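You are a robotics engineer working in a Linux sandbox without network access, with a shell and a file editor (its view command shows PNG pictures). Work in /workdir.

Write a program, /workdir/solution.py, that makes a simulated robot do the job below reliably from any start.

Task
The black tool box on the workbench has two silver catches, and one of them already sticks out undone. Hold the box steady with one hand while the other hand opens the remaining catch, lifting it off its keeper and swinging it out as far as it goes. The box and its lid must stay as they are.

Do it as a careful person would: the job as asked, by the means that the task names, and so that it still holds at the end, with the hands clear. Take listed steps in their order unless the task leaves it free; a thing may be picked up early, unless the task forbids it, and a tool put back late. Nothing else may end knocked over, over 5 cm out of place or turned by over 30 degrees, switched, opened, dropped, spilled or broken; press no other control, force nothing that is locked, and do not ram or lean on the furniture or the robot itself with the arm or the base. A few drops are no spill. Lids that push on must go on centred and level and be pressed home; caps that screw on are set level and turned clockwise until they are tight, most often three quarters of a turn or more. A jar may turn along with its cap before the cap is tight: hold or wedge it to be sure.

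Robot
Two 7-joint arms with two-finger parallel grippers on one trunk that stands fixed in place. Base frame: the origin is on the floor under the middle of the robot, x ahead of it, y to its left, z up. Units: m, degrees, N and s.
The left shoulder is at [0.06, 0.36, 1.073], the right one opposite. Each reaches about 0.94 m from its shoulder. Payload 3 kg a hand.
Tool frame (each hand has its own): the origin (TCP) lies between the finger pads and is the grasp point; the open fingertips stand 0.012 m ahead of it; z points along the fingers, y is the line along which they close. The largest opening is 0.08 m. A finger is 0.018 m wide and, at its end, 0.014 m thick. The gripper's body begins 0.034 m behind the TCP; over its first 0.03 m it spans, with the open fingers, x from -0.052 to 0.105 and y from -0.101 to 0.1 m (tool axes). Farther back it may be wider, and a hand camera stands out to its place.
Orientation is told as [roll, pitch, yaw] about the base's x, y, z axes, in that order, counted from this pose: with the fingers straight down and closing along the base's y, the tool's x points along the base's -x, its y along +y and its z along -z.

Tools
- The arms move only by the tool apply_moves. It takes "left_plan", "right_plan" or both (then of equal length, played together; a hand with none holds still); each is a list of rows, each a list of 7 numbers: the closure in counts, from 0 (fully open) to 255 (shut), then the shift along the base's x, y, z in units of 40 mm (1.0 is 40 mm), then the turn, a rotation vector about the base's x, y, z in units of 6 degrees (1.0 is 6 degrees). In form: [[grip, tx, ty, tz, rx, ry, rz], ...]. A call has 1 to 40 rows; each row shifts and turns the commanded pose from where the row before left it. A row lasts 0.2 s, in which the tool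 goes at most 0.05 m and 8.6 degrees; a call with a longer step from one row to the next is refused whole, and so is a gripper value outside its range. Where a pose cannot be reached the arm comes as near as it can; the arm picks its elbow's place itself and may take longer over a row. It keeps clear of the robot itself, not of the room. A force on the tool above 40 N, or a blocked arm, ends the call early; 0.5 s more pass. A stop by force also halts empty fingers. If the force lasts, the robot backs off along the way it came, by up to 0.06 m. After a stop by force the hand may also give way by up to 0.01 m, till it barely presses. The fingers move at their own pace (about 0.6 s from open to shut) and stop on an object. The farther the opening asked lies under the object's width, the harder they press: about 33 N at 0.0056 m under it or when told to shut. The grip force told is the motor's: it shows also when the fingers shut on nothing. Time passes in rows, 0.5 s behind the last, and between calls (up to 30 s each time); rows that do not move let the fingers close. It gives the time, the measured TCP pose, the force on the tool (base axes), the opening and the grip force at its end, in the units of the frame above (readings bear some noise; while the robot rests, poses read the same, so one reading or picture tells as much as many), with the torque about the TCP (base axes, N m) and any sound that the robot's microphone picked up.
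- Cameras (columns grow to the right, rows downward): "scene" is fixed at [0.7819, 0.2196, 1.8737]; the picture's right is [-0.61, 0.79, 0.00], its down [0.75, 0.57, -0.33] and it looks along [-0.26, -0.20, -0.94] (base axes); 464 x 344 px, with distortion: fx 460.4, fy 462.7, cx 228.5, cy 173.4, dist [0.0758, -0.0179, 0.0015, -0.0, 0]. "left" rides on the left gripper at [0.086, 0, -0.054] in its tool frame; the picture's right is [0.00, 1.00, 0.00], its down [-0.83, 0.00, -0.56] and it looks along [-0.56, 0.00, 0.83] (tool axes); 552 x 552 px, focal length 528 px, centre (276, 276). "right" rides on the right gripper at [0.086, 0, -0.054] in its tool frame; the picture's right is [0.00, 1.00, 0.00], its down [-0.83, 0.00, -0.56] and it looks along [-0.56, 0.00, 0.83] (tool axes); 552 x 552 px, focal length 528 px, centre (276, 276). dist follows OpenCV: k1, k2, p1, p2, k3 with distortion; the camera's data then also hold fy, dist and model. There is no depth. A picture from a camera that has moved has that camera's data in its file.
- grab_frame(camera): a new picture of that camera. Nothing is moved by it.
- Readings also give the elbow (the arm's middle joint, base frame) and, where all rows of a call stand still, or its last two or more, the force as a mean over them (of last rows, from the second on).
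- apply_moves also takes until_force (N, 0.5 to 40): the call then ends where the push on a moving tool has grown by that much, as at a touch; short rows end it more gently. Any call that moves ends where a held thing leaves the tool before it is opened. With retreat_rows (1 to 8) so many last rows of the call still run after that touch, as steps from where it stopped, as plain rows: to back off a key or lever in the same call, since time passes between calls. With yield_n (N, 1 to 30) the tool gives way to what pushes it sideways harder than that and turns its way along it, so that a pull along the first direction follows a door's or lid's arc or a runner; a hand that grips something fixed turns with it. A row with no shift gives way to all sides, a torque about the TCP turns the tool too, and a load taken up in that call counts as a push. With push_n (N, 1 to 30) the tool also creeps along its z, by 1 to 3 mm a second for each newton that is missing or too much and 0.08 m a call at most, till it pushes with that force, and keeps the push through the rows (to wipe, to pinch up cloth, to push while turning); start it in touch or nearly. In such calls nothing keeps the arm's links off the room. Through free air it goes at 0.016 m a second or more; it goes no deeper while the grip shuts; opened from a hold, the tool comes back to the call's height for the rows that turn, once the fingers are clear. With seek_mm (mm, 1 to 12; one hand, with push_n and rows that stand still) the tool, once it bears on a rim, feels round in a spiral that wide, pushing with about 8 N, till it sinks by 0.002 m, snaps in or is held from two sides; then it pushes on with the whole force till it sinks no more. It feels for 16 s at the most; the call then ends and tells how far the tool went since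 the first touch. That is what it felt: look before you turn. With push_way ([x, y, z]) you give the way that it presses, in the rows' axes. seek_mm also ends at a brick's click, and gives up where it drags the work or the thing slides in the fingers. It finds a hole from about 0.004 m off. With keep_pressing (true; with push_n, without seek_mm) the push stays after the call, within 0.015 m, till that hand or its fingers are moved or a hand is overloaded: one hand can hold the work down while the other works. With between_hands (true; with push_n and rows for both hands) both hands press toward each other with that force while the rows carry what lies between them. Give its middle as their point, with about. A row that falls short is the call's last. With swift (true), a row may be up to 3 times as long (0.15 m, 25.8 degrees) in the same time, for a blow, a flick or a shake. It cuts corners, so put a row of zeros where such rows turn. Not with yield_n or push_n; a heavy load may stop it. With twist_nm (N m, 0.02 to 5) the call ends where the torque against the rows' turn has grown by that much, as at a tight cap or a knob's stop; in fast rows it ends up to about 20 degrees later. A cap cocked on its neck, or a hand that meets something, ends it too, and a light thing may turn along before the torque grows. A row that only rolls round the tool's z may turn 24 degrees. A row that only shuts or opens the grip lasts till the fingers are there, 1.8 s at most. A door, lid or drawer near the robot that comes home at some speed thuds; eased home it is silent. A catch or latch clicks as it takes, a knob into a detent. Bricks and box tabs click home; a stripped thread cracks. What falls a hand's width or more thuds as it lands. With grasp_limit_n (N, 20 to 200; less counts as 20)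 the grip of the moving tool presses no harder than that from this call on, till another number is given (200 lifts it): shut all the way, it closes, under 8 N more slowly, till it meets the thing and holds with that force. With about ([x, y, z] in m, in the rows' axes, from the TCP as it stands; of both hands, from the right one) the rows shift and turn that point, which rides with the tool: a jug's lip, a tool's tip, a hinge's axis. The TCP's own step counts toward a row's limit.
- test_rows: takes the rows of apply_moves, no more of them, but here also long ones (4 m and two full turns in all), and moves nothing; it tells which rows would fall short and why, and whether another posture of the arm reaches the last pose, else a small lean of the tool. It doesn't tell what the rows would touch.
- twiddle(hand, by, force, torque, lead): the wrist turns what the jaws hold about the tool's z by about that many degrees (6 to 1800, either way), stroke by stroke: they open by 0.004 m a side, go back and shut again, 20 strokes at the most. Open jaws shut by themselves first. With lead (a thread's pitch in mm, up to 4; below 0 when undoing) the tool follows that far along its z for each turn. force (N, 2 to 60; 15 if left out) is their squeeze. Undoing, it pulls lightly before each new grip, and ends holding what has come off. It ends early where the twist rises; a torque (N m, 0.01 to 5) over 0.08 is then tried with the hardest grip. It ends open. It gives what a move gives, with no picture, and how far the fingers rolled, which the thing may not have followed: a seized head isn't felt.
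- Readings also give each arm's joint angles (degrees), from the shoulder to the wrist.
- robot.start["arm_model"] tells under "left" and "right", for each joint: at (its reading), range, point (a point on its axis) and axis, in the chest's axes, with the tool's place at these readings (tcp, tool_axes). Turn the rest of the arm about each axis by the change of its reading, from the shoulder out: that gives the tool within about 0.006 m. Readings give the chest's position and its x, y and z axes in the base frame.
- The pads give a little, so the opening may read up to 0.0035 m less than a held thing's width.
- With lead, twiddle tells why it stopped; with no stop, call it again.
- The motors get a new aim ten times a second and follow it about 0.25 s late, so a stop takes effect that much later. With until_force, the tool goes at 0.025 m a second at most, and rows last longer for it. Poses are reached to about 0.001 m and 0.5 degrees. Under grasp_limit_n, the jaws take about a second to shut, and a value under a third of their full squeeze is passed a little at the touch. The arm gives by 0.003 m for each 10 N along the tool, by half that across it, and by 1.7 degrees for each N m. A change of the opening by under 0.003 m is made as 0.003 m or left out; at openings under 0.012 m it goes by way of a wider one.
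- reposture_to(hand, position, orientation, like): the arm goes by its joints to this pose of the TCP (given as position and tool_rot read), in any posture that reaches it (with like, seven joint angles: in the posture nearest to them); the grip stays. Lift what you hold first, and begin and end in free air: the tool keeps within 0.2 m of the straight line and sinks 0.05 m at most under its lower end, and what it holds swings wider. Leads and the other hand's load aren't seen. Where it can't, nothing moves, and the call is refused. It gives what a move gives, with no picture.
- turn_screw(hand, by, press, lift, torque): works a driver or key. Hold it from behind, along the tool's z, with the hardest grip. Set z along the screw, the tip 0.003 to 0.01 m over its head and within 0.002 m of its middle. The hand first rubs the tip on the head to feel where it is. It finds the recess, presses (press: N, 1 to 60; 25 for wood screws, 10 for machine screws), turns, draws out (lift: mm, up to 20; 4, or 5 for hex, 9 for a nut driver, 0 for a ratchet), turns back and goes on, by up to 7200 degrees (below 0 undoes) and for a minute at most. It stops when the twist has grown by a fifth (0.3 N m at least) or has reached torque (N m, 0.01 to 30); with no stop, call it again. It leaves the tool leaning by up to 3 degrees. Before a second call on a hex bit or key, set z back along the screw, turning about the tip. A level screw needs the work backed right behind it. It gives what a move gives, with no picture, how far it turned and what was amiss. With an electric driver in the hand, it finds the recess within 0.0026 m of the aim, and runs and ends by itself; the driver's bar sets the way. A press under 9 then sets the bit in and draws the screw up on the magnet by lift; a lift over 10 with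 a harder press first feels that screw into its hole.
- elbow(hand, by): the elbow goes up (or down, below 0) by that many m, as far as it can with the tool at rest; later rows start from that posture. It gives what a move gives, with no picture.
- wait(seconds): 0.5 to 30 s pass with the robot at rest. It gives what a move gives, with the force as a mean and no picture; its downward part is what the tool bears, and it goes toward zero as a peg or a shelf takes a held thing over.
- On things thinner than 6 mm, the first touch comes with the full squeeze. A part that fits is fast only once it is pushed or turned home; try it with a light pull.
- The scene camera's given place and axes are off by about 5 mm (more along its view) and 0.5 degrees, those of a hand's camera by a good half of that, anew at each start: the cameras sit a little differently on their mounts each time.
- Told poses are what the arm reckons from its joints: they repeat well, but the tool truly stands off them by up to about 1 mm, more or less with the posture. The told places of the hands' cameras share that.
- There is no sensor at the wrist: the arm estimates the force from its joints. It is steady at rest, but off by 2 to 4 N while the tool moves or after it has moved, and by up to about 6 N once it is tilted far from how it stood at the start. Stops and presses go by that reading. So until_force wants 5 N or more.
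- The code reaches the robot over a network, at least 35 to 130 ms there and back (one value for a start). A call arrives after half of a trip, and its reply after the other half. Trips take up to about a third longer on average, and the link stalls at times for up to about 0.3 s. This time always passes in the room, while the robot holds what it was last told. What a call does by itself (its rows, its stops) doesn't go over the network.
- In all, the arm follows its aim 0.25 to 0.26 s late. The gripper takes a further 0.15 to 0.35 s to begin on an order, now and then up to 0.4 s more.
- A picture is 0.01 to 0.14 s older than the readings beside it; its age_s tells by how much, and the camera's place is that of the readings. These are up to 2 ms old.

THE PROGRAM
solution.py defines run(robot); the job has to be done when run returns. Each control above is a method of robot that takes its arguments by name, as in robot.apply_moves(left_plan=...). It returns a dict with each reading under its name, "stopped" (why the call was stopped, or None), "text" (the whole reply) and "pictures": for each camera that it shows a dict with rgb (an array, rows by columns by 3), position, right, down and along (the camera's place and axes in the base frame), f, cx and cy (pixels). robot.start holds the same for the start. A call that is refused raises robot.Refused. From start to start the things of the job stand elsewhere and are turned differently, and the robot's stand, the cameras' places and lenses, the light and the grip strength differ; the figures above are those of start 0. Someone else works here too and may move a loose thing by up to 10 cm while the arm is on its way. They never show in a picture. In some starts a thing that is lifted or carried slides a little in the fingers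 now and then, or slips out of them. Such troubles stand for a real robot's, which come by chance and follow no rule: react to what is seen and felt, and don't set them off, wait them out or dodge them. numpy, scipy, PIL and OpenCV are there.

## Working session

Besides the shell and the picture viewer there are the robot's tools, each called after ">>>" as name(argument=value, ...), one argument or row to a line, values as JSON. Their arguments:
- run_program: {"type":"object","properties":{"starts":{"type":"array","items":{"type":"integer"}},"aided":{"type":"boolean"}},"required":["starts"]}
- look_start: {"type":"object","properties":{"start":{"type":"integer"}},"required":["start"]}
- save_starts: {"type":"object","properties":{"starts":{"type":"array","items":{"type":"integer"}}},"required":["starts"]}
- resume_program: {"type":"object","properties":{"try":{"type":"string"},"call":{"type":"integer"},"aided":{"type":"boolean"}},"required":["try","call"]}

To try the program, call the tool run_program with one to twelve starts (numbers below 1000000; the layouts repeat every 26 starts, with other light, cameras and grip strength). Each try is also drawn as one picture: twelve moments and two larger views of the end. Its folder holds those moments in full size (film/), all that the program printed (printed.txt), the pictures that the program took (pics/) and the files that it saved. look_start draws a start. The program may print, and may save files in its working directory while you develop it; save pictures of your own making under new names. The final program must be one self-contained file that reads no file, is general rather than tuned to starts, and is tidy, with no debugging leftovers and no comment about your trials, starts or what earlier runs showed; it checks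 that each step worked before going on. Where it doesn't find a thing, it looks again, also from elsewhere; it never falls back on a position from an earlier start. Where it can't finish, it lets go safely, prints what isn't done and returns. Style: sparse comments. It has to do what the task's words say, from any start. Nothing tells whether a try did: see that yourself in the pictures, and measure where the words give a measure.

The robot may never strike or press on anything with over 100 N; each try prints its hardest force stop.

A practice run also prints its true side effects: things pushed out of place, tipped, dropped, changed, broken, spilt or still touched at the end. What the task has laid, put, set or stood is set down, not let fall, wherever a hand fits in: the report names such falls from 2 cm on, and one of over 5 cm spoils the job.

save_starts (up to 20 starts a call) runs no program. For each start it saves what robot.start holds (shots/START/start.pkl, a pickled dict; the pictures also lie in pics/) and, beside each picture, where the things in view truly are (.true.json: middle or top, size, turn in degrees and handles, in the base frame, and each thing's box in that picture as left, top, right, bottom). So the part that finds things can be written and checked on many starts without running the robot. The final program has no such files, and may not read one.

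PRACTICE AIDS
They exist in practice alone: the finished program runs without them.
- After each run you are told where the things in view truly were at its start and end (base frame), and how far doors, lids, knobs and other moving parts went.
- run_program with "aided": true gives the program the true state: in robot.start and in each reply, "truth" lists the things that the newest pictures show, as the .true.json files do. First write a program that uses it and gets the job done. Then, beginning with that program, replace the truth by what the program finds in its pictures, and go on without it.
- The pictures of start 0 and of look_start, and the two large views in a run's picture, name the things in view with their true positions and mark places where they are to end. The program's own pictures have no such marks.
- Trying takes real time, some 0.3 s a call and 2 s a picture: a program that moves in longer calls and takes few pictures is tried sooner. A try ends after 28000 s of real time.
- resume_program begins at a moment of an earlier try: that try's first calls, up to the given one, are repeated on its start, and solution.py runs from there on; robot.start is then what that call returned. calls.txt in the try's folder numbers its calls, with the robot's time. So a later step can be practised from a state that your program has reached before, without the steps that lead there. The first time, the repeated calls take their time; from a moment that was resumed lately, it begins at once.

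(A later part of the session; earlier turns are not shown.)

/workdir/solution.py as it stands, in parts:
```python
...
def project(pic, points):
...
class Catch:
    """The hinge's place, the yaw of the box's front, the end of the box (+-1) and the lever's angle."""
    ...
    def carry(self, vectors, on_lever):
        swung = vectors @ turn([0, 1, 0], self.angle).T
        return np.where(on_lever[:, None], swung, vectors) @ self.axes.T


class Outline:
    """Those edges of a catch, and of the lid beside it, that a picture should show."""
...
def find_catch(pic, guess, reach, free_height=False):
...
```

```bash
cd /workdir && wc -l solution.py && cat solution.py
```

```text
558 solution.py
"""Holds the tool box down by its handle with one hand and swings its shut catch open with the other."""
import cv2
import numpy as np
from scipy.ndimage import map_coordinates
from scipy.optimize import minimize
from scipy.spatial.transform import Rotation

UP = np.array([0.0, 0.0, 1.0])
LID_HEIGHT = 1.04  # bench plus box; only a first guess, the lid is felt later

# The box, in m: a catch's hinge lies HINGE_OUT before its middle, CATCH_SIDE aside, LID_TOP under its top.
HINGE_OUT, CATCH_SIDE, LID_TOP = 0.113, 0.112, 0.0845
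HANDLE_WIDTH, LEVER_WIDTH = 0.022, 0.038
PINCH_OUT, PINCH_UP = 0.009, 0.052
OPEN_ANGLE = 96.0

# Blocks in mm, in the catch's frame: origin on the hinge, x out of the box's front, y along the hinge, z up.
LEVER = [((5.5, -19, -4), (8.5, 19, 59.5)),
         ((-3.3, -19, 56.5), (5.5, 19, 59.5)),
         ((8.5, -14, 56.5), (17.2, 14, 59.5))]
KEEPER = ((-11, -16, 47), (4, 16, 55))
KNUCKLE = ((-9, -11, -4), (3.5, 11, 4))
BODY = ((-200, -100, -96), (-12, 100, 76))

CELL = 0.003
GRID_X, GRID_Y = np.arange(0.15, 1.25, CELL), np.arange(-0.8, 0.8, CELL)
LID_FOUND, CATCH_FOUND = 0.4, 0.43

TOOL_DOWN = np.diag([-1.0, 1.0, -1.0])
SHUT = 255
HOLD_FORCE, HOLD_LEAN = 25.0, 15.0
TIPS_BELOW = 0.013  # of the leaning holding hand, under its TCP


class Trouble(Exception):
    pass


def unit(v):
    return np.asarray(v, float) / np.linalg.norm(v)


def turn(axis, degrees):
    return Rotation.from_rotvec(unit(axis) * np.radians(degrees)).as_matrix()


def heading(way):
    return np.degrees(np.arctan2(way[1], way[0]))


# ---------------------------------------------------------------- pictures

def project(pic, points):
    d = points - np.asarray(pic["position"])
    depth = np.maximum(d @ np.asarray(pic["along"]), 1e-3)
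    x, y = d @ np.asarray(pic["right"]) / depth, d @ np.asarray(pic["down"]) / depth
    if "dist" in pic:
        k1, k2, p1, p2, k3 = pic["dist"]
        r = np.minimum(x * x + y * y, 1.0)
        x, y = (x * k + 2 * p1 * x * y + p2 * (r + 2 * x * x),
                y * k + 2 * p2 * x * y + p1 * (r + 2 * y * y))
    return np.stack([pic["cx"] + pic["f"] * x, pic["cy"] + pic.get("fy", pic["f"]) * y], -1)


def sample(image, px):
    return map_coordinates(image, [px[..., 1], px[..., 0]], order=1)


def blur(image, sigma):
    return cv2.GaussianBlur(image, (0, 0), sigma)


def edge_field(rgb, sigma, knee):
    """Edge strength (0 to 1) and the doubled angle of the edge's normal, as a complex picture."""
    image = blur(np.log(np.asarray(rgb, np.float32) + 20), sigma)
    gradient = (cv2.Sobel(image, -1, 1, 0) + 1j * cv2.Sobel(image, -1, 0, 1)) / 8
    doubled = (gradient ** 2).mean(-1)
    return (doubled / (abs(doubled) + knee ** 2)).astype(np.complex64)


def rectangle(x0, x1, y0, y1, z, corner):
    return ([((x, y0 + corner, z), (x, y1 - corner, z)) for x in (x0, x1)]
            + [((x0 + corner, y, z), (x1 - corner, y, z)) for y in (y0, y1)])


def block_edges(low, high):
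    corners = [np.where([k & 1, k & 2, k & 4], high, low) for k in range(8)]
    return [(corners[k], corners[k | bit]) for k in range(8) for bit in (1, 2, 4) if not k & bit]


def dots(segments, step):
    """Points (m) and directions along segments given in mm."""
    points, ways = [], []
    for a, b in np.array(segments, float):
        n = max(2, round(np.linalg.norm(b - a) / step))
        points.append(a + np.outer((np.arange(n) + 0.5) / n, b - a))
        ways.append(np.tile(unit(b - a), (n, 1)))
    return np.vstack(points) / 1000, np.vstack(ways)


def hidden(points, eye, blocks):
    ray = eye - points
    ray = np.where(abs(ray) < 1e-9, 1e-9, ray)
    covered = np.zeros(len(points), bool)
    for low, high in blocks:
        a = ((np.array(low) + 0.2) / 1000 - points) / ray
        b = ((np.array(high) - 0.2) / 1000 - points) / ray
        covered |= np.minimum(a, b).max(1).clip(0) < np.maximum(a, b).min(1)
    return covered


# ---------------------------------------------------------------- finding the lid

def plan_view(pics):
    """Edges (two channels) and colourfulness in the plane of the lid."""
    x, y = np.meshgrid(GRID_X, GRID_Y)
    plane = np.stack([x, y, np.full_like(x, LID_HEIGHT)], -1)
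    total, count = 0, 0
    for pic in pics:
        rgb, px = np.asarray(pic["rgb"], np.float32), project(pic, plane).astype(np.float32)
        view = cv2.remap(rgb, px, None, cv2.INTER_LINEAR, borderMode=cv2.BORDER_REPLICATE)
        seen = cv2.remap(np.ones(rgb.shape[:2], np.float32), px, None, cv2.INTER_NEAREST)
        seen = cv2.erode(seen, np.ones((5, 5), np.uint8))[..., None]
        edges, smooth = edge_field(view, 0.6, 0.02), blur(view, 1.5)
        chroma = np.ptp(smooth, axis=-1) / (smooth.sum(-1) + 30)
        total = total + seen * np.dstack([edges.real, edges.imag, np.clip((chroma - 0.1) / 0.08, 0, 1)])
        count = count + seen
    return (total / np.maximum(count, 1)).astype(np.float32)


def lid_template(yaw, half):
    """The lid's rim, its two panels and its handle, round a colourless inside."""
    parts = [(rectangle(-100, 100, -196, 196, 0, 15), 0.4, 1.5),
             (rectangle(-63, 63, 98, 177, 0, 6) + rectangle(-63, 63, -177, -98, 0, 6), 0.3, 0.8),
             (rectangle(-11, 11, -84, 84, 0, 3), 0.3, 1.0)]
    axes = turn(UP, yaw)
    template = np.zeros((2 * half + 1, 2 * half + 1, 3), np.float32)
    for segments, weight, sigma in parts:
        points, ways = (v @ axes.T for v in dots(segments, 2))
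        columns, rows = (np.round(points[:, :2] / CELL).astype(int) + half).T
        votes = -(ways @ [1, 1j, 0]) ** 2 * weight / len(points)
        layer = np.zeros_like(template)
        np.add.at(layer, (rows, columns), np.column_stack([votes.real, votes.imag, np.zeros(len(votes))]))
        template += blur(layer, sigma)
    grid = np.dstack(np.meshgrid(*[np.arange(-half, half + 1) * CELL] * 2))
    inside = (abs(grid @ axes[:2, :2]) < [0.095, 0.19]).all(-1)
    template[..., 2] = -0.5 * inside / inside.sum()
    return template


def find_lid(pics, half=80):
    """The lid's middle, the yaw of its short side (but for a half turn) and how well it fits."""
    view = plan_view(pics)

    def match(yaw):
        _, score, _, (i, j) = cv2.minMaxLoc(cv2.matchTemplate(view, lid_template(yaw, half), cv2.TM_CCORR))
        return score, yaw, GRID_X[i + half], GRID_Y[j + half]

    rough = max(map(match, np.arange(-90, 90, 3.0)))[1]
    score, yaw, x, y = max(map(match, rough + np.arange(-2, 2.1, 0.5)))
    return np.array([x, y, LID_HEIGHT]), yaw, score


# ---------------------------------------------------------------- finding a catch

class Catch:
    """The hinge's place, the yaw of the box's front, the end of the box (+-1) and the lever's angle."""

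    def __init__(self, hinge, yaw, side, angle=0.0):
        self.hinge, self.yaw, self.side, self.angle, self.score = hinge, yaw, side, angle, 0.0
        self.axes = turn(UP, yaw)
        self.out, self.along = self.axes[:, 0], self.axes[:, 1]

    def at(self, x, y, z, angle=0.0):
        return self.hinge + turn(self.along, angle) @ self.axes @ [x, y, z]

    def moved(self, shift, yaw=0.0, angle=0.0):
        return Catch(self.hinge + shift, self.yaw + yaw, self.side, self.angle + angle)

    def carry(self, vectors, on_lever):
        swung = vectors @ turn([0, 1, 0], self.angle).T
        return np.where(on_lever[:, None], swung, vectors) @ self.axes.T


class Outline:
    """Those edges of a catch, and of the lid beside it, that a picture should show."""

    def __init__(self, catch, pic, step):
        panel = rectangle(-176, -50, *sorted((-14 * catch.side, 65 * catch.side)), 85, 8)[1:]
        seam = [((-10, -60, 27), (-10, 60, 27))]
        parts = [dots([edge for block in LEVER for edge in block_edges(*block)], step),
                 dots(block_edges(*KEEPER) + block_edges(*KNUCKLE), step),
                 dots(panel + seam, 3 * step)]
        points, ways = (np.vstack(x) for x in zip(*parts))
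        on_lever = np.arange(len(points)) < len(parts[0][0])
        placed, eye = catch.carry(points, on_lever), np.asarray(pic["position"]) - catch.hinge
        swung = turn(catch.along, catch.angle) @ catch.axes
        px = project(pic, placed + catch.hinge)
        keep = ((px > 0) & (px < np.shape(pic["rgb"])[1::-1])).all(1)
        keep &= ~hidden(placed @ swung, eye @ swung, LEVER)
        keep &= ~hidden(placed @ catch.axes, eye @ catch.axes, [KEEPER, KNUCKLE, BODY])
        self.pic, self.points, self.on_lever = pic, points[keep], on_lever[keep]

        # Edges that fall together in the picture share one vote.
        px = px[keep] @ [1, 1j]
        ahead = (placed + catch.hinge + step / 1000 * catch.carry(ways, on_lever))[keep]
        tangent = project(pic, ahead) @ [1, 1j] - px + 1e-9
        length = abs(tangent)
        span = np.maximum(length, 1.5)
        offset = (px[:, None] - px) * length / tangent
        near = np.exp(-0.5 * ((offset.imag / 1.5) ** 2 + (offset.real / span) ** 2))
        votes = length / np.maximum(near @ length / span / np.sqrt(2 * np.pi), 1)
        self.weights = -np.conj(tangent / length) ** 2 * votes / max(votes.sum(), 400)

    def support(self, field, catch, shifts=((0, 0, 0),)):
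        points = catch.carry(self.points, self.on_lever) + catch.hinge + np.asarray(shifts)[:, None]
        return (sample(field, project(self.pic, points)) @ self.weights).real


def best_shift(pic, field, catch, reach):
    steps = np.arange(-reach, reach + 1e-6, 0.0015)
    shifts = np.stack(np.meshgrid(steps, steps, [0.0]), -1).reshape(-1, 3)
    scores = Outline(catch, pic, 3).support(field, catch, shifts)
    catch = catch.moved(shifts[scores.argmax()])
    catch.score = scores.max()
    return catch


def polish(pic, field, catch, free_height):
    outline = Outline(catch, pic, 1.5)

    def varied(d):
        return catch.moved(np.array([d[0], d[1], d[4] if free_height else 0]) / 1000, d[2], d[3])

    simplex = 1.5 * np.eye(5 + free_height, 4 + free_height, -1)
    best = minimize(lambda d: -outline.support(field, varied(d))[0], simplex[0], method="Nelder-Mead",
                    options={"initial_simplex": simplex, "xatol": 0.05, "fatol": 1e-4})
    fit = varied(best.x)
    fit.score = Outline(fit, pic, 1.5).support(field, fit)[0]
    return fit


def find_catch(pic, guess, reach, free_height=False):
    sharp = edge_field(pic["rgb"], 0.8, 0.06)
    soft = blur(sharp.real, 2) + 1j * blur(sharp.imag, 2)
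    seeds = [best_shift(pic, soft, Catch(guess.hinge, guess.yaw, guess.side, angle), reach)
             for angle in range(0, 101, 10)]
    seeds.sort(key=lambda c: -c.score)
    fits = [polish(pic, sharp, polish(pic, soft, seed, free_height), free_height) for seed in seeds[:3]]
    return max(fits, key=lambda c: c.score)


def gleam(pic, catch, x0, x1):
    """How much brighter a strip at the catch's top is than what lies to both sides of it."""
    white = np.asarray(pic["rgb"]).min(-1) / 255
    strip = np.array([[x, y, 0.058] for x in np.linspace(x0, x1, 6) for y in np.linspace(-0.012, 0.012, 7)])
    shifts = np.array([[[dx, dy, 0]] for dx in range(-2, 3) for dy in range(-3, 4)]) * 0.002
    on, left, right = (sample(white, project(pic, catch.hinge + (strip + shifts + [0, y, 0]) @ catch.axes.T)).mean(1)
                       for y in (0, -0.038, 0.038))
    return (on - np.maximum(left, right)).max()


def catch_guesses(pics, middle, yaw):
    """The four places beside the lid where the shut catch may be, the likeliest first."""
    guesses = []
    for front in (yaw, yaw + 180):
        pair = [Catch(middle + turn(UP, front) @ [HINGE_OUT, side * CATCH_SIDE, -LID_TOP], front, side)
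                for side in (-1, 1)]
        keepers = sum(max(gleam(pic, catch, -0.006, 0.002) for pic in pics) for catch in pair)
        for catch in pair:
            catch.score = keepers + max(gleam(pic, catch, 0.008, 0.018) for pic in pics)
        guesses += pair
    return sorted(guesses, key=lambda c: -c.score)


# ---------------------------------------------------------------- moving

def opening(gap):
    return round(SHUT * (1 - gap / 0.08))


def attitude(yaw, lean):
    """Fingers down, with the wrist leaning towards the side of the hand's camera."""
    return Rotation.from_euler("yz", [-lean, yaw], degrees=True).as_matrix() @ TOOL_DOWN


def row(grip, shift=(0, 0, 0), rotation=np.eye(3)):
    spin = Rotation.from_matrix(rotation).as_rotvec(degrees=True)
    return [int(grip), *(float(x) / 0.04 for x in shift), *(float(x) / 6 for x in spin)]


class Rig:
    def __init__(self, robot):
        self.robot, self.state = robot, robot.start
        self.left, self.right = Hand(self, "left", 1), Hand(self, "right", -1)

    def picture(self, camera):
        return dict(self.robot.grab_frame(camera=camera)["pictures"][camera])

    def clear(self):
        """Lets go and parks; a hand that holds the box down does so last."""
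        for hand in sorted((self.left, self.right), key=lambda h: h.pressing):
            hand.let_go()
            hand.park()


class Hand:
    def __init__(self, rig, name, sign):
        self.rig, self.name, self.sign = rig, name, sign
        self.grip, self.pressing, self.camera_offset = 0, False, np.zeros(3)

    def read(self, key):
        return np.array(self.rig.state[f"{self.name}_{key}"], float)

    def axes(self):
        return Rotation.from_euler("xyz", self.read("tool_rot"), degrees=True).as_matrix() @ TOOL_DOWN

    def holds(self, width):
        return abs(self.read("finger_gap") - width) < 0.004

    def picture(self):
        pic = self.rig.picture(self.name)
        pic["position"] = np.asarray(pic["position"]) + self.axes() @ self.camera_offset
        return pic

    def wound(self, yaw):
        """The same yaw within the wrist's range, which is centred on the camera pointing outward."""
        centre = -90 * self.sign
        return (yaw - centre + 180) % 360 - 180 + centre

    def rows(self, stops):
        """Rows from the present pose through stops of (position, yaw, lean)."""
        _, pitch, yaw = self.read("tool_rot")
        place, axes, angles, rows = self.read("position"), self.axes(), np.array([self.wound(yaw), -pitch]), []
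        for goal, yaw, lean in stops:
            shift, change = goal - place, np.array([self.wound(yaw), lean]) - angles
            n = int(max(np.linalg.norm(shift) / 0.04, np.linalg.norm(change) / 7.0)) + 1
            for k in range(1, n + 1):
                after = attitude(*(angles + change * k / n))
                rows.append(row(self.grip, shift / n, after @ axes.T))
                axes = after
            place, angles = goal, angles + change
        return rows

    def play(self, rows, **options):
        """Returns why the rows stopped early, or None."""
        for first in range(0, len(rows), 40):
            self.rig.state = self.rig.robot.apply_moves(**{f"{self.name}_plan": rows[first:first + 40]}, **options)
            if self.rig.state["stopped"]:
                return self.rig.state["stopped"]
        return None

    def move(self, *stops, **options):
        return self.play(self.rows(stops), **options)

    def travel(self, *stops):
        stopped = self.move(*stops)
        if stopped:
            raise Trouble(f"the {self.name} hand was {stopped}")

    def reaches(self, *stops):
        reply = self.rig.robot.test_rows(**{f"{self.name}_plan": self.rows(stops)[:40]})
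        return "every row is in reach" in reply["text"]

    def set_grip(self, grip):
        self.grip = grip
        self.play([row(grip)])

    def press(self, force, keep):
        self.pressing = keep
        self.play([row(self.grip)] * 10, push_n=force, push_way=[0, 0, -1], keep_pressing=keep)

    def let_go(self):
        if self.pressing:
            self.press(3, keep=False)  # loaded fingertips would drag the box as they open
        if self.grip == SHUT:
            self.set_grip(opening(0.062))
            self.play([row(self.grip, -0.025 * self.axes()[:, 2])] * 2)

    def park(self):
        x, y, z = self.read("position")
        self.move((np.array([x, y, max(z, LID_HEIGHT + 0.08)]), self.read("tool_rot")[2], 0),
                  (np.array([0.42, 0.42 * self.sign, LID_HEIGHT + 0.21]), 0, 0))


# ---------------------------------------------------------------- the job

def overview(rig, from_hands):
    rig.clear()
    if not from_hands:
        return [rig.picture("scene")]
    pics = []
    for hand in (rig.left, rig.right):
        hand.travel((np.array([0.45, 0.17 * hand.sign, LID_HEIGHT + 0.38]), 0, 0))
        pics.append(hand.picture())
        hand.park()
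    return pics


def look(hand, guess, swivel=0.0, low=False, reach=0.015, free_height=False):
    """Fits the catch in a new picture; the low view shows a swung-out lever's angle best."""
    out, up, lean = (0.08, 0.1, 5) if low else (0.04, 0.17, 0)
    pose = (guess.hinge + turn(UP, swivel) @ guess.out * out + UP * up, heading(-guess.out) + swivel, lean)
    hand.travel(pose)
    catch = find_catch(hand.picture(), guess, reach, free_height)
    print(f"look: fit {catch.score:.2f}, hinge {catch.hinge.round(4)}, lever at {catch.angle:.1f} degrees")
    return catch if catch.score > CATCH_FOUND else None


def measure(hand, guess):
    """Views the catch from three sides, which also tells how the camera sits off its told place."""
    fits = []
    for swivel in (0, -35, 35):
        catch = (look(hand, fits[0][0], swivel) if fits
                 else look(hand, guess, swivel, reach=0.036, free_height=True))
        if catch:
            fits.append((catch, hand.axes()))
    if len(fits) < 2:
        return None
    system = np.vstack([np.hstack([np.eye(2), -axes[:2, :2]]) for _, axes in fits])
    seen = np.hstack([catch.hinge[:2] for catch, _ in fits])
    solved = np.linalg.lstsq(system, seen, rcond=None)[0]
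    if abs(system @ solved - seen).max() > 0.0015 or np.linalg.norm(solved[2:]) > 0.015:
        return None
    hand.camera_offset[:2] += solved[2:]
    yaw, angle = np.mean([(catch.yaw, catch.angle) for catch, _ in fits], 0)
    return Catch(np.append(solved[:2], fits[0][0].hinge[2]), yaw, guess.side, angle)


def locate(rig):
    """The catch that is not open yet, the hand to open it and the hand to hold the box."""
    tried, from_hands = [], False
    for attempt in range(9):
        pics = overview(rig, from_hands)
        middle, yaw, score = find_lid(pics)
        print(f"lid: fit {score:.2f}, middle {middle.round(3)}")
        guesses = [guess for guess in catch_guesses(pics, middle, yaw)
                   if all(np.linalg.norm(guess.hinge - place) > 0.025 for place in tried)]
        if score < LID_FOUND or not guesses:
            tried, from_hands = [], not from_hands
            continue
        guess = guesses[0]
        tried.append(guess.hinge)
        opener, holder = (rig.left, rig.right) if guess.side * guess.along[1] > 0 else (rig.right, rig.left)
        catch = measure(opener, guess)
        if catch and catch.angle < OPEN_ANGLE - 8:
            return catch, opener, holder
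    raise Trouble("no shut catch was found")


def hold_box(holder, opener, catch):
    """Grips the handle away from the catch, with the fingertips on the lid, and presses down."""
    def pose(height):
        place = catch.at(-HINGE_OUT, -catch.side * (CATCH_SIDE + 0.04), LID_TOP + TIPS_BELOW + height)
        return place, heading(catch.side * catch.along), HOLD_LEAN

    holder.grip = opening(0.055)
    opener.travel((catch.at(0.04, 0, 0.17), heading(-catch.out), 0))
    holder.travel(pose(0.08), pose(0.04))
    catch = look(opener, catch)
    if not catch:
        raise Trouble("the box is no longer where it was")
    holder.travel(pose(0.035))
    touched = holder.move(pose(-0.016), until_force=6)
    error = holder.read("position")[2] - pose(0)[0][2]
    if not touched or abs(error) > 0.012:
        raise Trouble("the lid was not felt beside the handle")
    holder.set_grip(SHUT)
    if not holder.holds(HANDLE_WIDTH):
        raise Trouble("the handle is not between the fingers")
    holder.press(HOLD_FORCE, keep=True)
    opener.camera_offset += opener.axes().T @ UP * error
    return catch.moved(UP * error)


def box_is_held(holder):
    return holder.holds(HANDLE_WIDTH) and holder.read("force")[2] > HOLD_FORCE / 2


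def swing(opener, holder, catch):
    """Pinches the lever's end by its sides and leads it round the hinge to its stop."""
    def pinch(angle):
        return catch.at(PINCH_OUT, 0, PINCH_UP, angle)

    def arc(start, end, give=np.zeros(3), roll=0.0):
        n = int((end - start) / 3) + 1
        shifts = np.diff([pinch(angle) for angle in np.linspace(start, end, n + 1)], axis=0)
        return [row(SHUT, shift + give / n, turn(catch.along, roll / n)) for shift in shifts]

    def hand_angle():
        x, _, z = (opener.read("position") - catch.hinge) @ catch.axes
        return np.degrees(np.arctan2(x, z) - np.arctan2(PINCH_OUT, PINCH_UP))

    angle, yaw = float(np.clip(catch.angle, 0, 90)), heading(-catch.out)
    lean = next((lean for lean in (10, 6, 2) if opener.reaches((pinch(90), yaw, lean + 5))), 0)
    back = -attitude(yaw, lean)[:, 2]
    opener.grip = opening(0.062)
    opener.travel((pinch(angle) + 0.06 * back, yaw, lean), (pinch(angle) + 0.03 * back, yaw, lean))
    if opener.move((pinch(angle), yaw, lean), until_force=9):
        if np.linalg.norm(opener.read("position") - pinch(angle)) > 0.004:
            opener.move((pinch(angle) + 0.06 * back, yaw, lean))
            return
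    opener.set_grip(SHUT)

    for goal in [goal for goal in (15, 35, 55, 75, 90) if goal > angle + 1]:
        if not (opener.holds(LEVER_WIDTH) and box_is_held(holder)):
            return
        # Give way to what pushes along the lever or the hinge.
        ways = np.array([turn(catch.along, angle) @ UP, catch.along])
        load = ways @ opener.read("force")
        give = 0.00025 * (load - np.clip(load, -3, 3)) @ ways
        if opener.play(arc(angle, goal, give, roll=5 * (goal == 15)), until_force=30):
            return
        angle = goal
    for _ in range(3):
        angle = hand_angle()
        if not opener.holds(LEVER_WIDTH) or angle > OPEN_ANGLE + 1:
            return
        opener.play(arc(angle, 114), until_force=8)


def open_catch(opener, holder, catch):
    for attempt in range(4):
        if not box_is_held(holder):
            holder.press(HOLD_FORCE, keep=True)
        if not box_is_held(holder):
            raise Trouble("the hold on the box was lost")
        catch = look(opener, catch)
        if not catch:
            raise Trouble("the catch was lost from view")
        swing(opener, holder, catch)
        opener.let_go()
        seen = look(opener, catch, low=True)
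        if seen and seen.angle > OPEN_ANGLE:
            return seen
    raise Trouble("the catch did not swing out to its stop")


def run(robot):
    rig = Rig(robot)
    problem = None
    for attempt in range(3):
        try:
            catch, opener, holder = locate(rig)
            catch = open_catch(opener, holder, hold_box(holder, opener, catch))
            holder.let_go()
            holder.park()
            seen = look(opener, catch, low=True)
            if not seen or seen.angle < OPEN_ANGLE:
                raise Trouble("the catch was not seen open after letting go of the box")
            problem = None
            break
        except (Trouble, robot.Refused) as trouble:
            problem = trouble
            print(f"setback: {trouble}")
    rig.clear()
    print(f"Not done: {problem}." if problem else "Done: the catch is swung out to its stop and both hands are clear.")
```

```bash
cd /workdir && ls -la && ls runs
```

```text
total 18708
drwxr-xr-x  6 agent agent    4096 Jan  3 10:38 .
drwxr-xr-x 22 root  root     4096 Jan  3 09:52 ..
-rw-r--r--  1 agent agent     826 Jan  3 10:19 camstat.py
-rw-r--r--  1 agent agent     617 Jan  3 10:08 crop.py
-rw-r--r--  1 agent agent     972 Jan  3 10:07 ex1.py
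-rw-r--r--  1 agent agent    2050 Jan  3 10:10 ex2.py
-rw-r--r--  1 agent agent    3327 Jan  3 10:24 ex3.py
-rw-r--r--  1 agent agent    6652 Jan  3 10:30 fine.py
-rw-r--r--  1 agent agent    2328 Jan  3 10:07 lib_base.py
-rw-r--r--  1 agent agent 2122844 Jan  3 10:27 m.png
-rw-r--r--  1 agent agent 2425993 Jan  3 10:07 m_left_0.png
-rw-r--r--  1 agent agent 2338597 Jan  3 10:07 m_left_13.png
-rw-r--r--  1 agent agent 2398776 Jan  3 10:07 m_right_0.png
-rw-r--r--  1 agent agent 2441704 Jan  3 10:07 m_right_13.png
-rw-r--r--  1 agent agent 3638580 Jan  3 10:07 m_scene_0.png
-rw-r--r--  1 agent agent 3643630 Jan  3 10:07 m_scene_13.png
-rw-r--r--  1 agent agent    2907 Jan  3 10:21 mot.py
drwxr-xr-x  2 agent agent    4096 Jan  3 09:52 pics
-rw-r--r--  1 agent agent    1308 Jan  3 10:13 rect.py
drwxr-xr-x 12 agent agent    4096 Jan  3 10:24 runs
drwxr-xr-x 48 agent agent    4096 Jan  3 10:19 shots
-rw-r--r--  1 agent agent   23679 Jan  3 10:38 solution.py
drwxr-xr-x  3 agent agent    4096 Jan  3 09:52 start0
-rw-r--r--  1 agent agent     971 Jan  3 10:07 summ.py
-rw-r--r--  1 agent agent     899 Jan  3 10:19 t1.py
-rw-r--r--  1 agent agent    1415 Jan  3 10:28 t2.py
-rw-r--r--  1 agent agent    1149 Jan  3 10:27 t3.py
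-rw-r--r--  1 agent agent     373 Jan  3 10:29 t4.py
-rw-r--r--  1 agent agent     867 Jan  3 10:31 t5.py
-rw-r--r--  1 agent agent     686 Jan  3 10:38 t6.py
-rw-r--r--  1 agent agent    2068 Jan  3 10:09 tri.py
-rw-r--r--  1 agent agent    4822 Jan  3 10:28 vis.py
003_start0
004_start0
006_start3
006_start7
007_start13
007_start16
007_start21
007_start3
007_start8
007_start9
```

>>> run_program(
  starts=[130,133,137],
)

```text
start 130: the program ran to its end; ended at 67 s after 41 calls; force stops 0; side effects: none; picture: runs/008_start130/film.png
truly, at the start (base frame, m): tool box middle [0.68, 0.097, 0.921], turned -90.0 degrees; left tool box catch middle [0.56, 0.209, 0.987], turned to 0.0 degrees (shut 0.0, open 100.0); right tool box catch middle [0.536, -0.015, 0.945], turned to 100.0 degrees (shut 0.0, open 100.0); tool box lid middle [0.677, 0.097, 1.027], turned to -0.0 degrees (shut 0.0, open 105.0)
truly, at the end (base frame, m): tool box middle [0.678, 0.096, 0.922], turned -90.0 degrees; left tool box catch middle [0.534, 0.209, 0.945], turned to 100.0 degrees (shut 0.0, open 100.0)
truly, parts that move: left tool box catch turns from 0 (shut) to 100 (open) degrees: 0 at the start, 0 to 100 on the way, 100 at the end; right tool box catch turns from 0 (shut) to 100 (open) degrees: 100 at the start, 100 to 100 on the way, 100 at the end; tool box lid turns from 0 (shut) to 105 (open) degrees: -0 at the start, -0 to -0 on the way, -0 at the end
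lid: fit 0.71, middle [0.687 0.106 1.04 ]
look: fit 0.68, hinge [0.5677 0.2076 0.953 ], lever at -0.2 degrees
look: fit 0.65, hinge [0.5684 0.207  0.953 ], lever at -0.1 degrees
look: fit 0.69, hinge [0.5675 0.2095 0.953 ], lever at -0.1 degrees
look: fit 0.66, hinge [0.5658 0.2079 0.953 ], lever at -0.2 degrees
look: fit 0.67, hinge [0.5646 0.2077 0.9557], lever at -0.1 degrees
look: fit 0.53, hinge [0.5655 0.2075 0.9557], lever at 102.8 degrees
look: fit 0.50, hinge [0.5653 0.2081 0.9557], lever at 102.4 degrees
Done: the catch is swung out to its stop and both hands are clear.

start 133: the program ran to its end; ended at 75 s after 41 calls; force stops 0; side effects: none; picture: runs/008_start133/film.png
truly, at the start (base frame, m): tool box middle [0.595, 0.002, 0.921], turned 81.0 degrees; left tool box catch middle [0.697, -0.127, 0.987], turned to 0.0 degrees (shut 0.0, open 100.0); tool box lid middle [0.598, 0.002, 1.027], turned to -0.0 degrees (shut 0.0, open 105.0); right tool box catch middle [0.754, 0.091, 0.945], turned to 100.0 degrees (shut 0.0, open 100.0); right started nail middle [0.83, 0.255, 0.956], slid to 0.0 (shut 0.0, open 0.018); bench hammer middle [0.804, 0.02, 0.873], turned 88.0 degrees; left started nail middle [0.83, 0.365, 0.956], slid to 0.0 (shut 0.0, open 0.018); block with batten middle [0.83, 0.31, 0.901], turned -90.0 degrees; steel plate middle [0.89, 0.05, 0.866], turned -90.0 degrees; wire brush middle [0.975, 0.07, 0.88], turned -90.0 degrees; tester switch middle [0.843, -0.375, 0.896], slid to 0.0 (shut 0.0, open 0.012); burred drift punch middle [0.953, 0.331, 0.868], turned -88.0 degrees
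truly, at the end (base frame, m): tool box middle [0.595, 0.002, 0.922], turned 82.0 degrees; left tool box catch middle [0.722, -0.128, 0.945], turned to 100.0 degrees (shut 0.0, open 100.0)
truly, parts that move: left tool box catch turns from 0 (shut) to 100 (open) degrees: 0 at the start, 0 to 100 on the way, 100 at the end; tool box lid turns from 0 (shut) to 105 (open) degrees: -0 at the start, -0 to -0 on the way, -0 at the end; right tool box catch turns from 0 (shut) to 100 (open) degrees: 100 at the start, 100 to 100 on the way, 100 at the end; right started nail slides from 0 (shut) to 18 (open) mm: 0 at the start, 0 to 0 on the way, 0 at the end; left started nail slides from 0 (shut) to 18 (open) mm: 0 at the start, 0 to 0 on the way, 0 at the end; tester switch slides from 0 (shut) to 12 (open) mm: 0 at the start, 0 to 0 on the way, 0 at the end; bottom right small parts cabinet drawer slides from 0 (shut) to 125 (open) mm: 0 at the start, 0 to 0 on the way, 0 at the end
lid: fit 0.69, middle [0.6   0.013 1.04 ]
look: fit 0.74, hinge [ 0.69   -0.1238  0.9566], lever at 0.2 degrees
look: fit 0.64, hinge [ 0.6913 -0.1238  0.9566], lever at -0.4 degrees
look: fit 0.60, hinge [ 0.6885 -0.1249  0.9566], lever at 0.2 degrees
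look: fit 0.71, hinge [ 0.691  -0.1267  0.9566], lever at -0.0 degrees
look: fit 0.71, hinge [ 0.6899 -0.1255  0.9561], lever at 0.2 degrees
look: fit 0.63, hinge [ 0.692  -0.125   0.9561], lever at 102.2 degrees
look: fit 0.62, hinge [ 0.6923 -0.1249  0.9561], lever at 101.7 degrees
Done: the catch is swung out to its stop and both hands are clear.

start 137: the program ran to its end; ended at 70 s after 41 calls; force stops 0; side effects: none; picture: runs/008_start137/film.png
truly, at the start (base frame, m): tool box middle [0.645, -0.209, 0.921], turned -89.0 degrees; left tool box catch middle [0.523, -0.099, 0.987], turned to 0.0 degrees (shut 0.0, open 100.0); right tool box catch middle [0.503, -0.324, 0.945], turned to 100.0 degrees (shut 0.0, open 100.0); tool box lid middle [0.642, -0.209, 1.027], turned to -0.0 degrees (shut 0.0, open 105.0)
truly, at the end (base frame, m): tool box middle [0.643, -0.209, 0.922], turned -89.0 degrees; left tool box catch middle [0.498, -0.099, 0.945], turned to 99.7 degrees (shut 0.0, open 100.0); right tool box catch middle [0.501, -0.323, 0.945], turned to 100.0 degrees (shut 0.0, open 100.0); tool box lid middle [0.641, -0.209, 1.027], turned to -0.0 degrees (shut 0.0, open 105.0)
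truly, parts that move: left tool box catch turns from 0 (shut) to 100 (open) degrees: 0 at the start, 0 to 100 on the way, 99.7 at the end; right tool box catch turns from 0 (shut) to 100 (open) degrees: 100 at the start, 100 to 100 on the way, 100 at the end; tool box lid turns from 0 (shut) to 105 (open) degrees: -0 at the start, -0 to -0 on the way, -0 at the end; tester switch slides from 0 (shut) to 12 (open) mm: 0 at the start, 0 to 0 on the way, 0 at the end
lid: fit 0.68, middle [ 0.648 -0.215  1.04 ]
look: fit 0.65, hinge [ 0.5301 -0.0964  0.9531], lever at -0.4 degrees
look: fit 0.66, hinge [ 0.5315 -0.098   0.9531], lever at -0.1 degrees
look: fit 0.70, hinge [ 0.5281 -0.0956  0.9531], lever at -0.5 degrees
look: fit 0.67, hinge [ 0.5283 -0.0991  0.9531], lever at 0.1 degrees
look: fit 0.67, hinge [ 0.5273 -0.0991  0.9558], lever at -0.1 degrees
look: fit 0.56, hinge [ 0.5279 -0.0991  0.9558], lever at 100.6 degrees
look: fit 0.60, hinge [ 0.527  -0.0991  0.9558], lever at 99.8 degrees
Done: the catch is swung out to its stop and both hands are clear.
```

View /workdir/runs/008_start130/film.png

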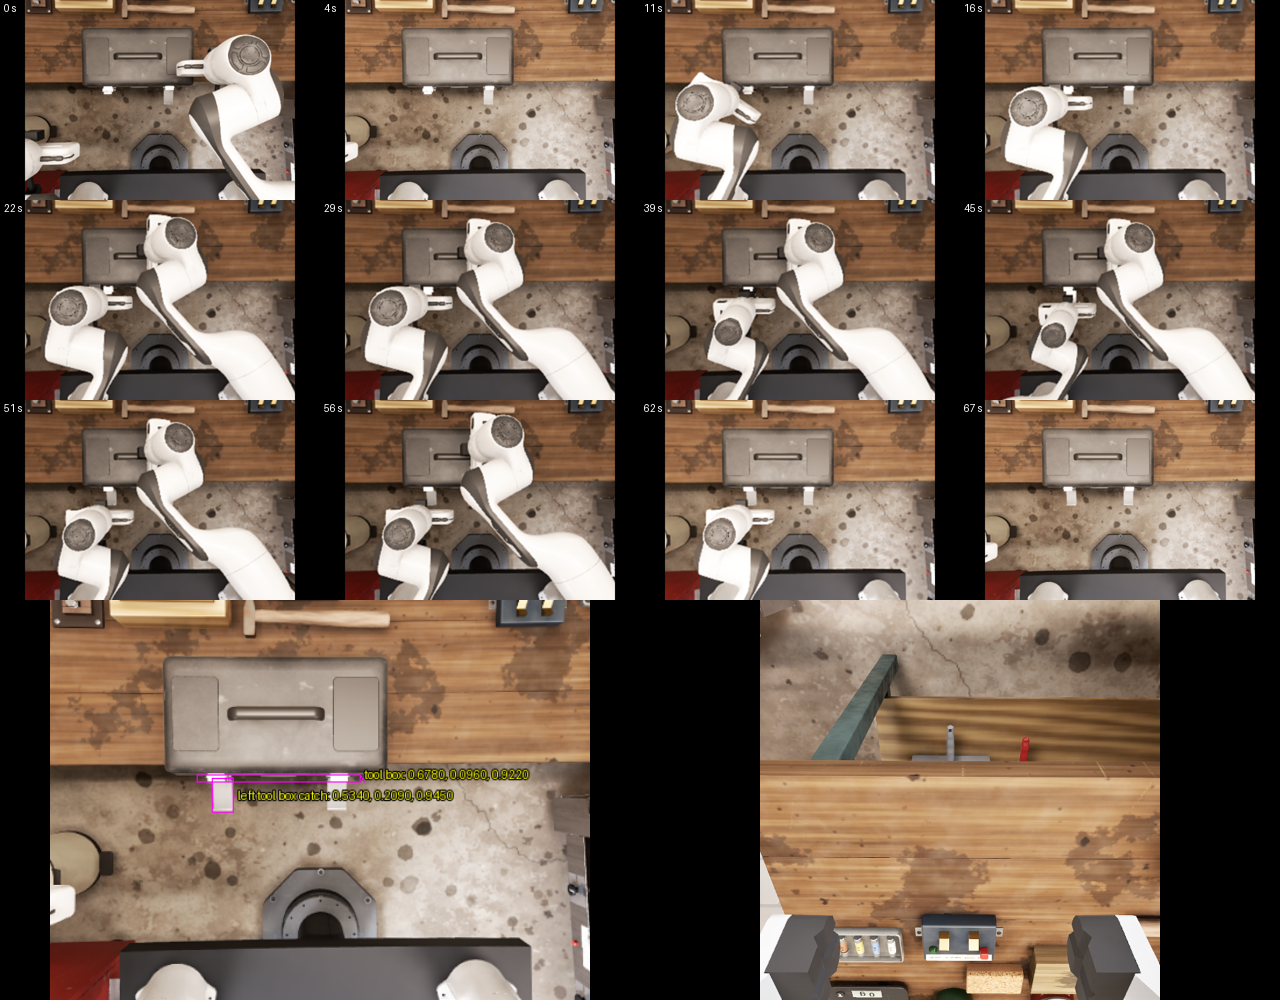

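```bash
cd /workdir && cat runs/008_start130/calls.txt | cut -c1-260; ls runs/008_start130 runs/008_start130/pics runs/008_start130/film
```

```text
1 1.4 s apply_moves
2 4.2 s apply_moves
3 4.3 s grab_frame
4 7.6 s apply_moves
5 7.7 s grab_frame
6 10.6 s apply_moves
7 10.7 s grab_frame
8 13.7 s apply_moves
9 13.8 s grab_frame
10 15.9 s apply_moves
11 19.9 s apply_moves
12 20.7 s apply_moves
13 20.9 s grab_frame
14 22.0 s apply_moves
15 24.4 s apply_moves
16 26.1 s apply_moves
17 28.7 s apply_moves
18 30.3 s apply_moves
19 30.4 s grab_frame
20 30.8 s test_rows
21 32.0 s apply_moves
22 33.9 s apply_moves
23 35.6 s apply_moves
24 37.4 s apply_moves
25 39.4 s apply_moves
26 41.4 s apply_moves
27 43.5 s apply_moves
28 45.3 s apply_moves
29 47.2 s apply_moves
30 48.5 s apply_moves
31 49.6 s apply_moves
32 50.6 s apply_moves
33 50.8 s grab_frame
34 53.7 s apply_moves
35 54.9 s apply_moves
36 55.9 s apply_moves
37 60.7 s apply_moves
38 62.2 s apply_moves
39 62.4 s grab_frame
40 65.3 s apply_moves
41 67.0 s apply_moves
runs/008_start130:
calls.txt
film
film.png
pics
printed.txt
solution.py

runs/008_start130/film:
00_0s.png
01_4s.png
02_11s.png
03_16s.png
04_22s.png
05_29s.png
06_39s.png
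07_45s.png
08_51s.png
09_56s.png
10_62s.png
11_67s.png

runs/008_start130/pics:
000_left.json
000_left.png
000_right.json
000_right.png
000_scene.json
000_scene.png
003_scene.json
003_scene.png
005_left.json
005_left.png
008_left.json
008_left.png
010_left.json
010_left.png
015_left.json
015_left.png
023_left.json
023_left.png
041_left.json
041_left.png
049_left.json
049_left.png
```

```bash
cd /workdir && cat > ov.py <<'EOF'
import sys, json, numpy as np, cv2
from PIL import Image
import solution as S
def load(p):
    d=json.load(open(p.replace('.png','.json'))); d['rgb']=np.array(Image.open(p).convert('RGB')); return d
if __name__=='__main__':
    ims=[np.array(Image.open(p).convert('RGB')) for p in sys.argv[2:]]
    ims=[cv2.resize(i,(552,552)) for i in ims]
    while len(ims)%3: ims.append(np.zeros_like(ims[0]))
    Image.fromarray(np.vstack([np.hstack(ims[i:i+3]) for i in range(0,len(ims),3)])).save(sys.argv[1])
EOF
ls runs/008_start133/pics runs/008_start137/pics | grep png
python3 ov.py m.png runs/008_start130/pics/0{23,41,49}_left.png runs/008_start133/pics/0{23,41,49}_right.png
```

```text
000_left.png
000_right.png
000_scene.png
003_scene.png
006_right.png
008_right.png
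011_right.png
016_right.png
023_right.png
041_right.png
049_right.png
000_left.png
000_right.png
000_scene.png
003_scene.png
006_left.png
008_left.png
011_left.png
016_left.png
023_left.png
041_left.png
049_left.png
```

View /workdir/m.png

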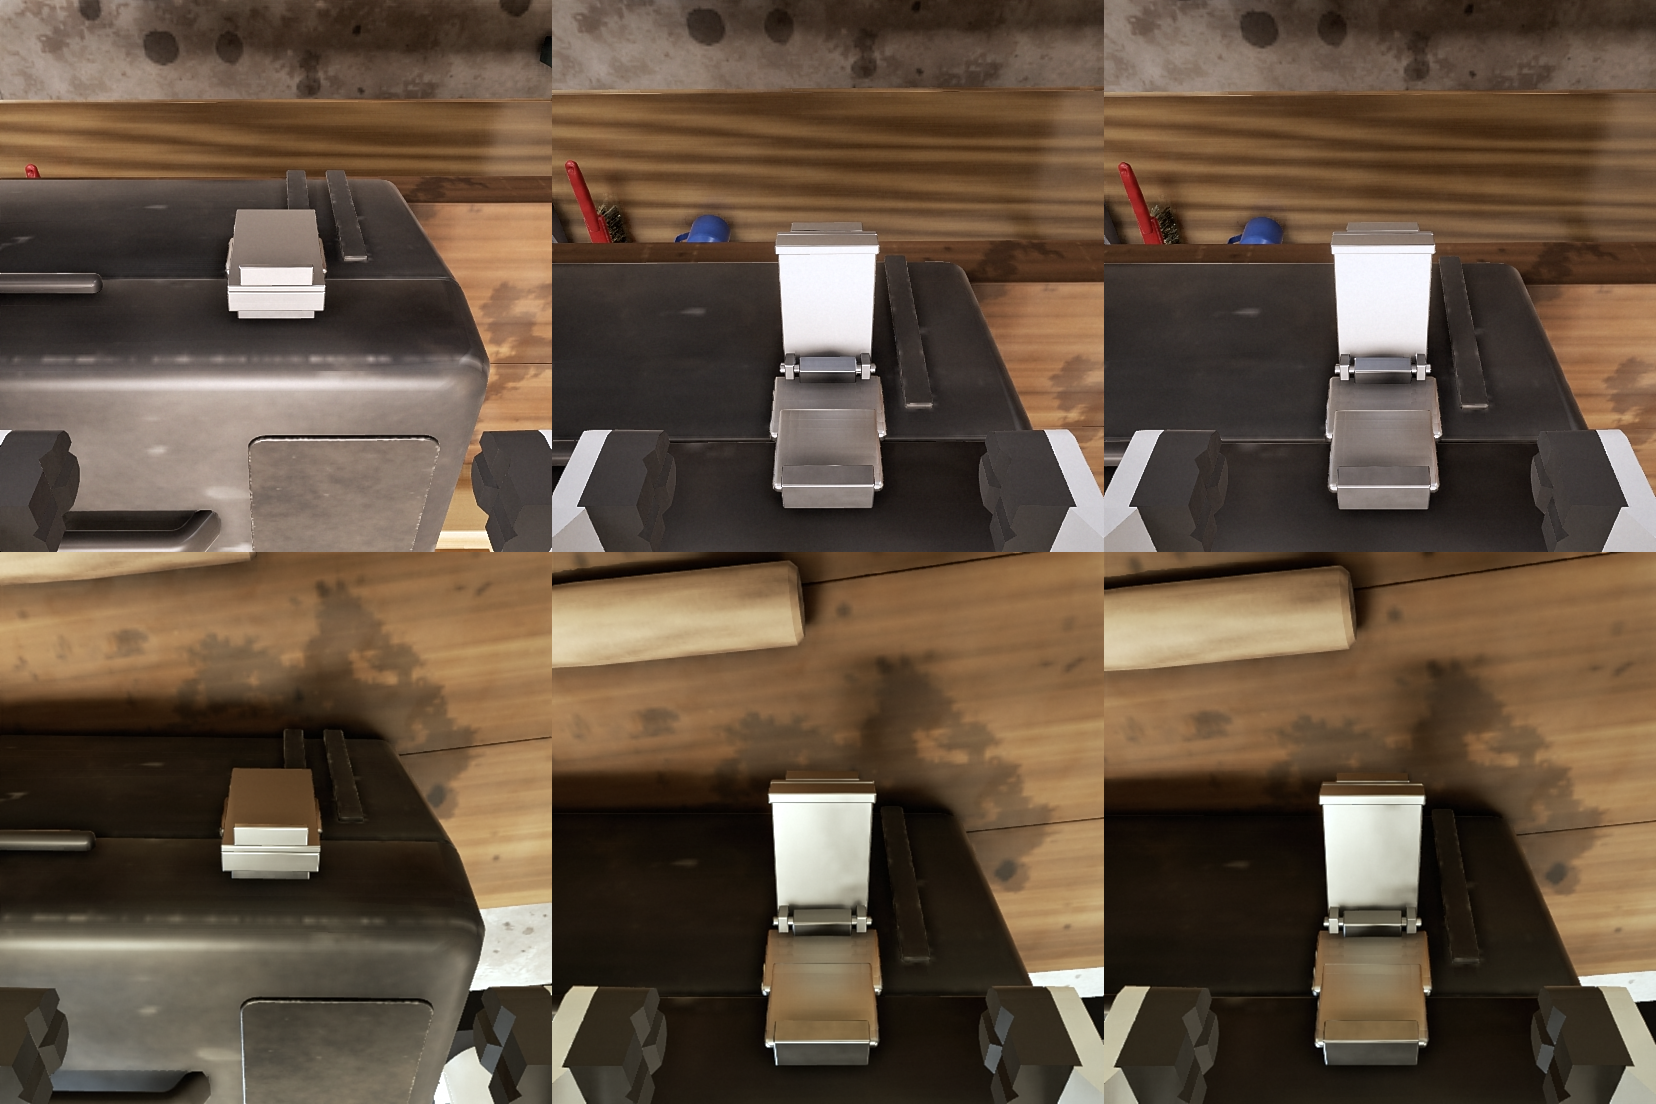

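```bash
cd /workdir && cat > t7.py <<'EOF'
import sys, numpy as np, cv2
from PIL import Image
import solution as S
from ov import load
cases=[('runs/008_start130/pics/041_left.png',[0.5655,0.2075,0.9557],180),('runs/008_start133/pics/041_right.png',[0.692,-0.125,0.9561],-8.5),('runs/008_start137/pics/041_left.png',[0.5279,-0.0991,0.9558],181)]
out=[]
for p,h,yaw in cases:
    pic=load(p)
    g=S.Catch(np.array(h),yaw,-1)
    for side in (-1,):
        g.side=side
        c=S.find_catch(pic,g,0.015,False)
        print(p,side,c.hinge.round(4),round(c.yaw,1),round(c.angle,1),round(c.score,2))
        c2=S.find_catch(pic,g,0.015,True)
        print('  free',c2.hinge.round(4),round(c2.yaw,1),round(c2.angle,1),round(c2.score,2))
    o=S.Outline(c,pic,1.0)
    px=S.project(pic,c.carry(o.points,o.on_lever)+c.hinge)
    im=cv2.resize(pic['rgb'],None,fx=3,fy=3,interpolation=cv2.INTER_CUBIC)
    for q in px: cv2.circle(im,tuple(np.round(q*3+1).astype(int)),1,(255,0,0),-1)
    out.append(im[600:1600,550:1100])
Image.fromarray(np.hstack(out)).save('m.png')
EOF
python3 t7.py
```

```text
runs/008_start130/pics/041_left.png -1 [0.5644 0.2085 0.9557] 180.0 100.0 0.56
  free [0.5648 0.2085 0.9555] 180.0 100.5 0.57
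runs/008_start133/pics/041_right.png -1 [ 0.6905 -0.1224  0.9561] -7.7 102.8 0.61
  free [ 0.6921 -0.1228  0.9574] -7.7 101.3 0.63
runs/008_start137/pics/041_left.png -1 [ 0.5264 -0.0959  0.9558] 181.2 97.3 0.51
  free [ 0.5286 -0.096   0.9542] 181.0 99.1 0.57
```

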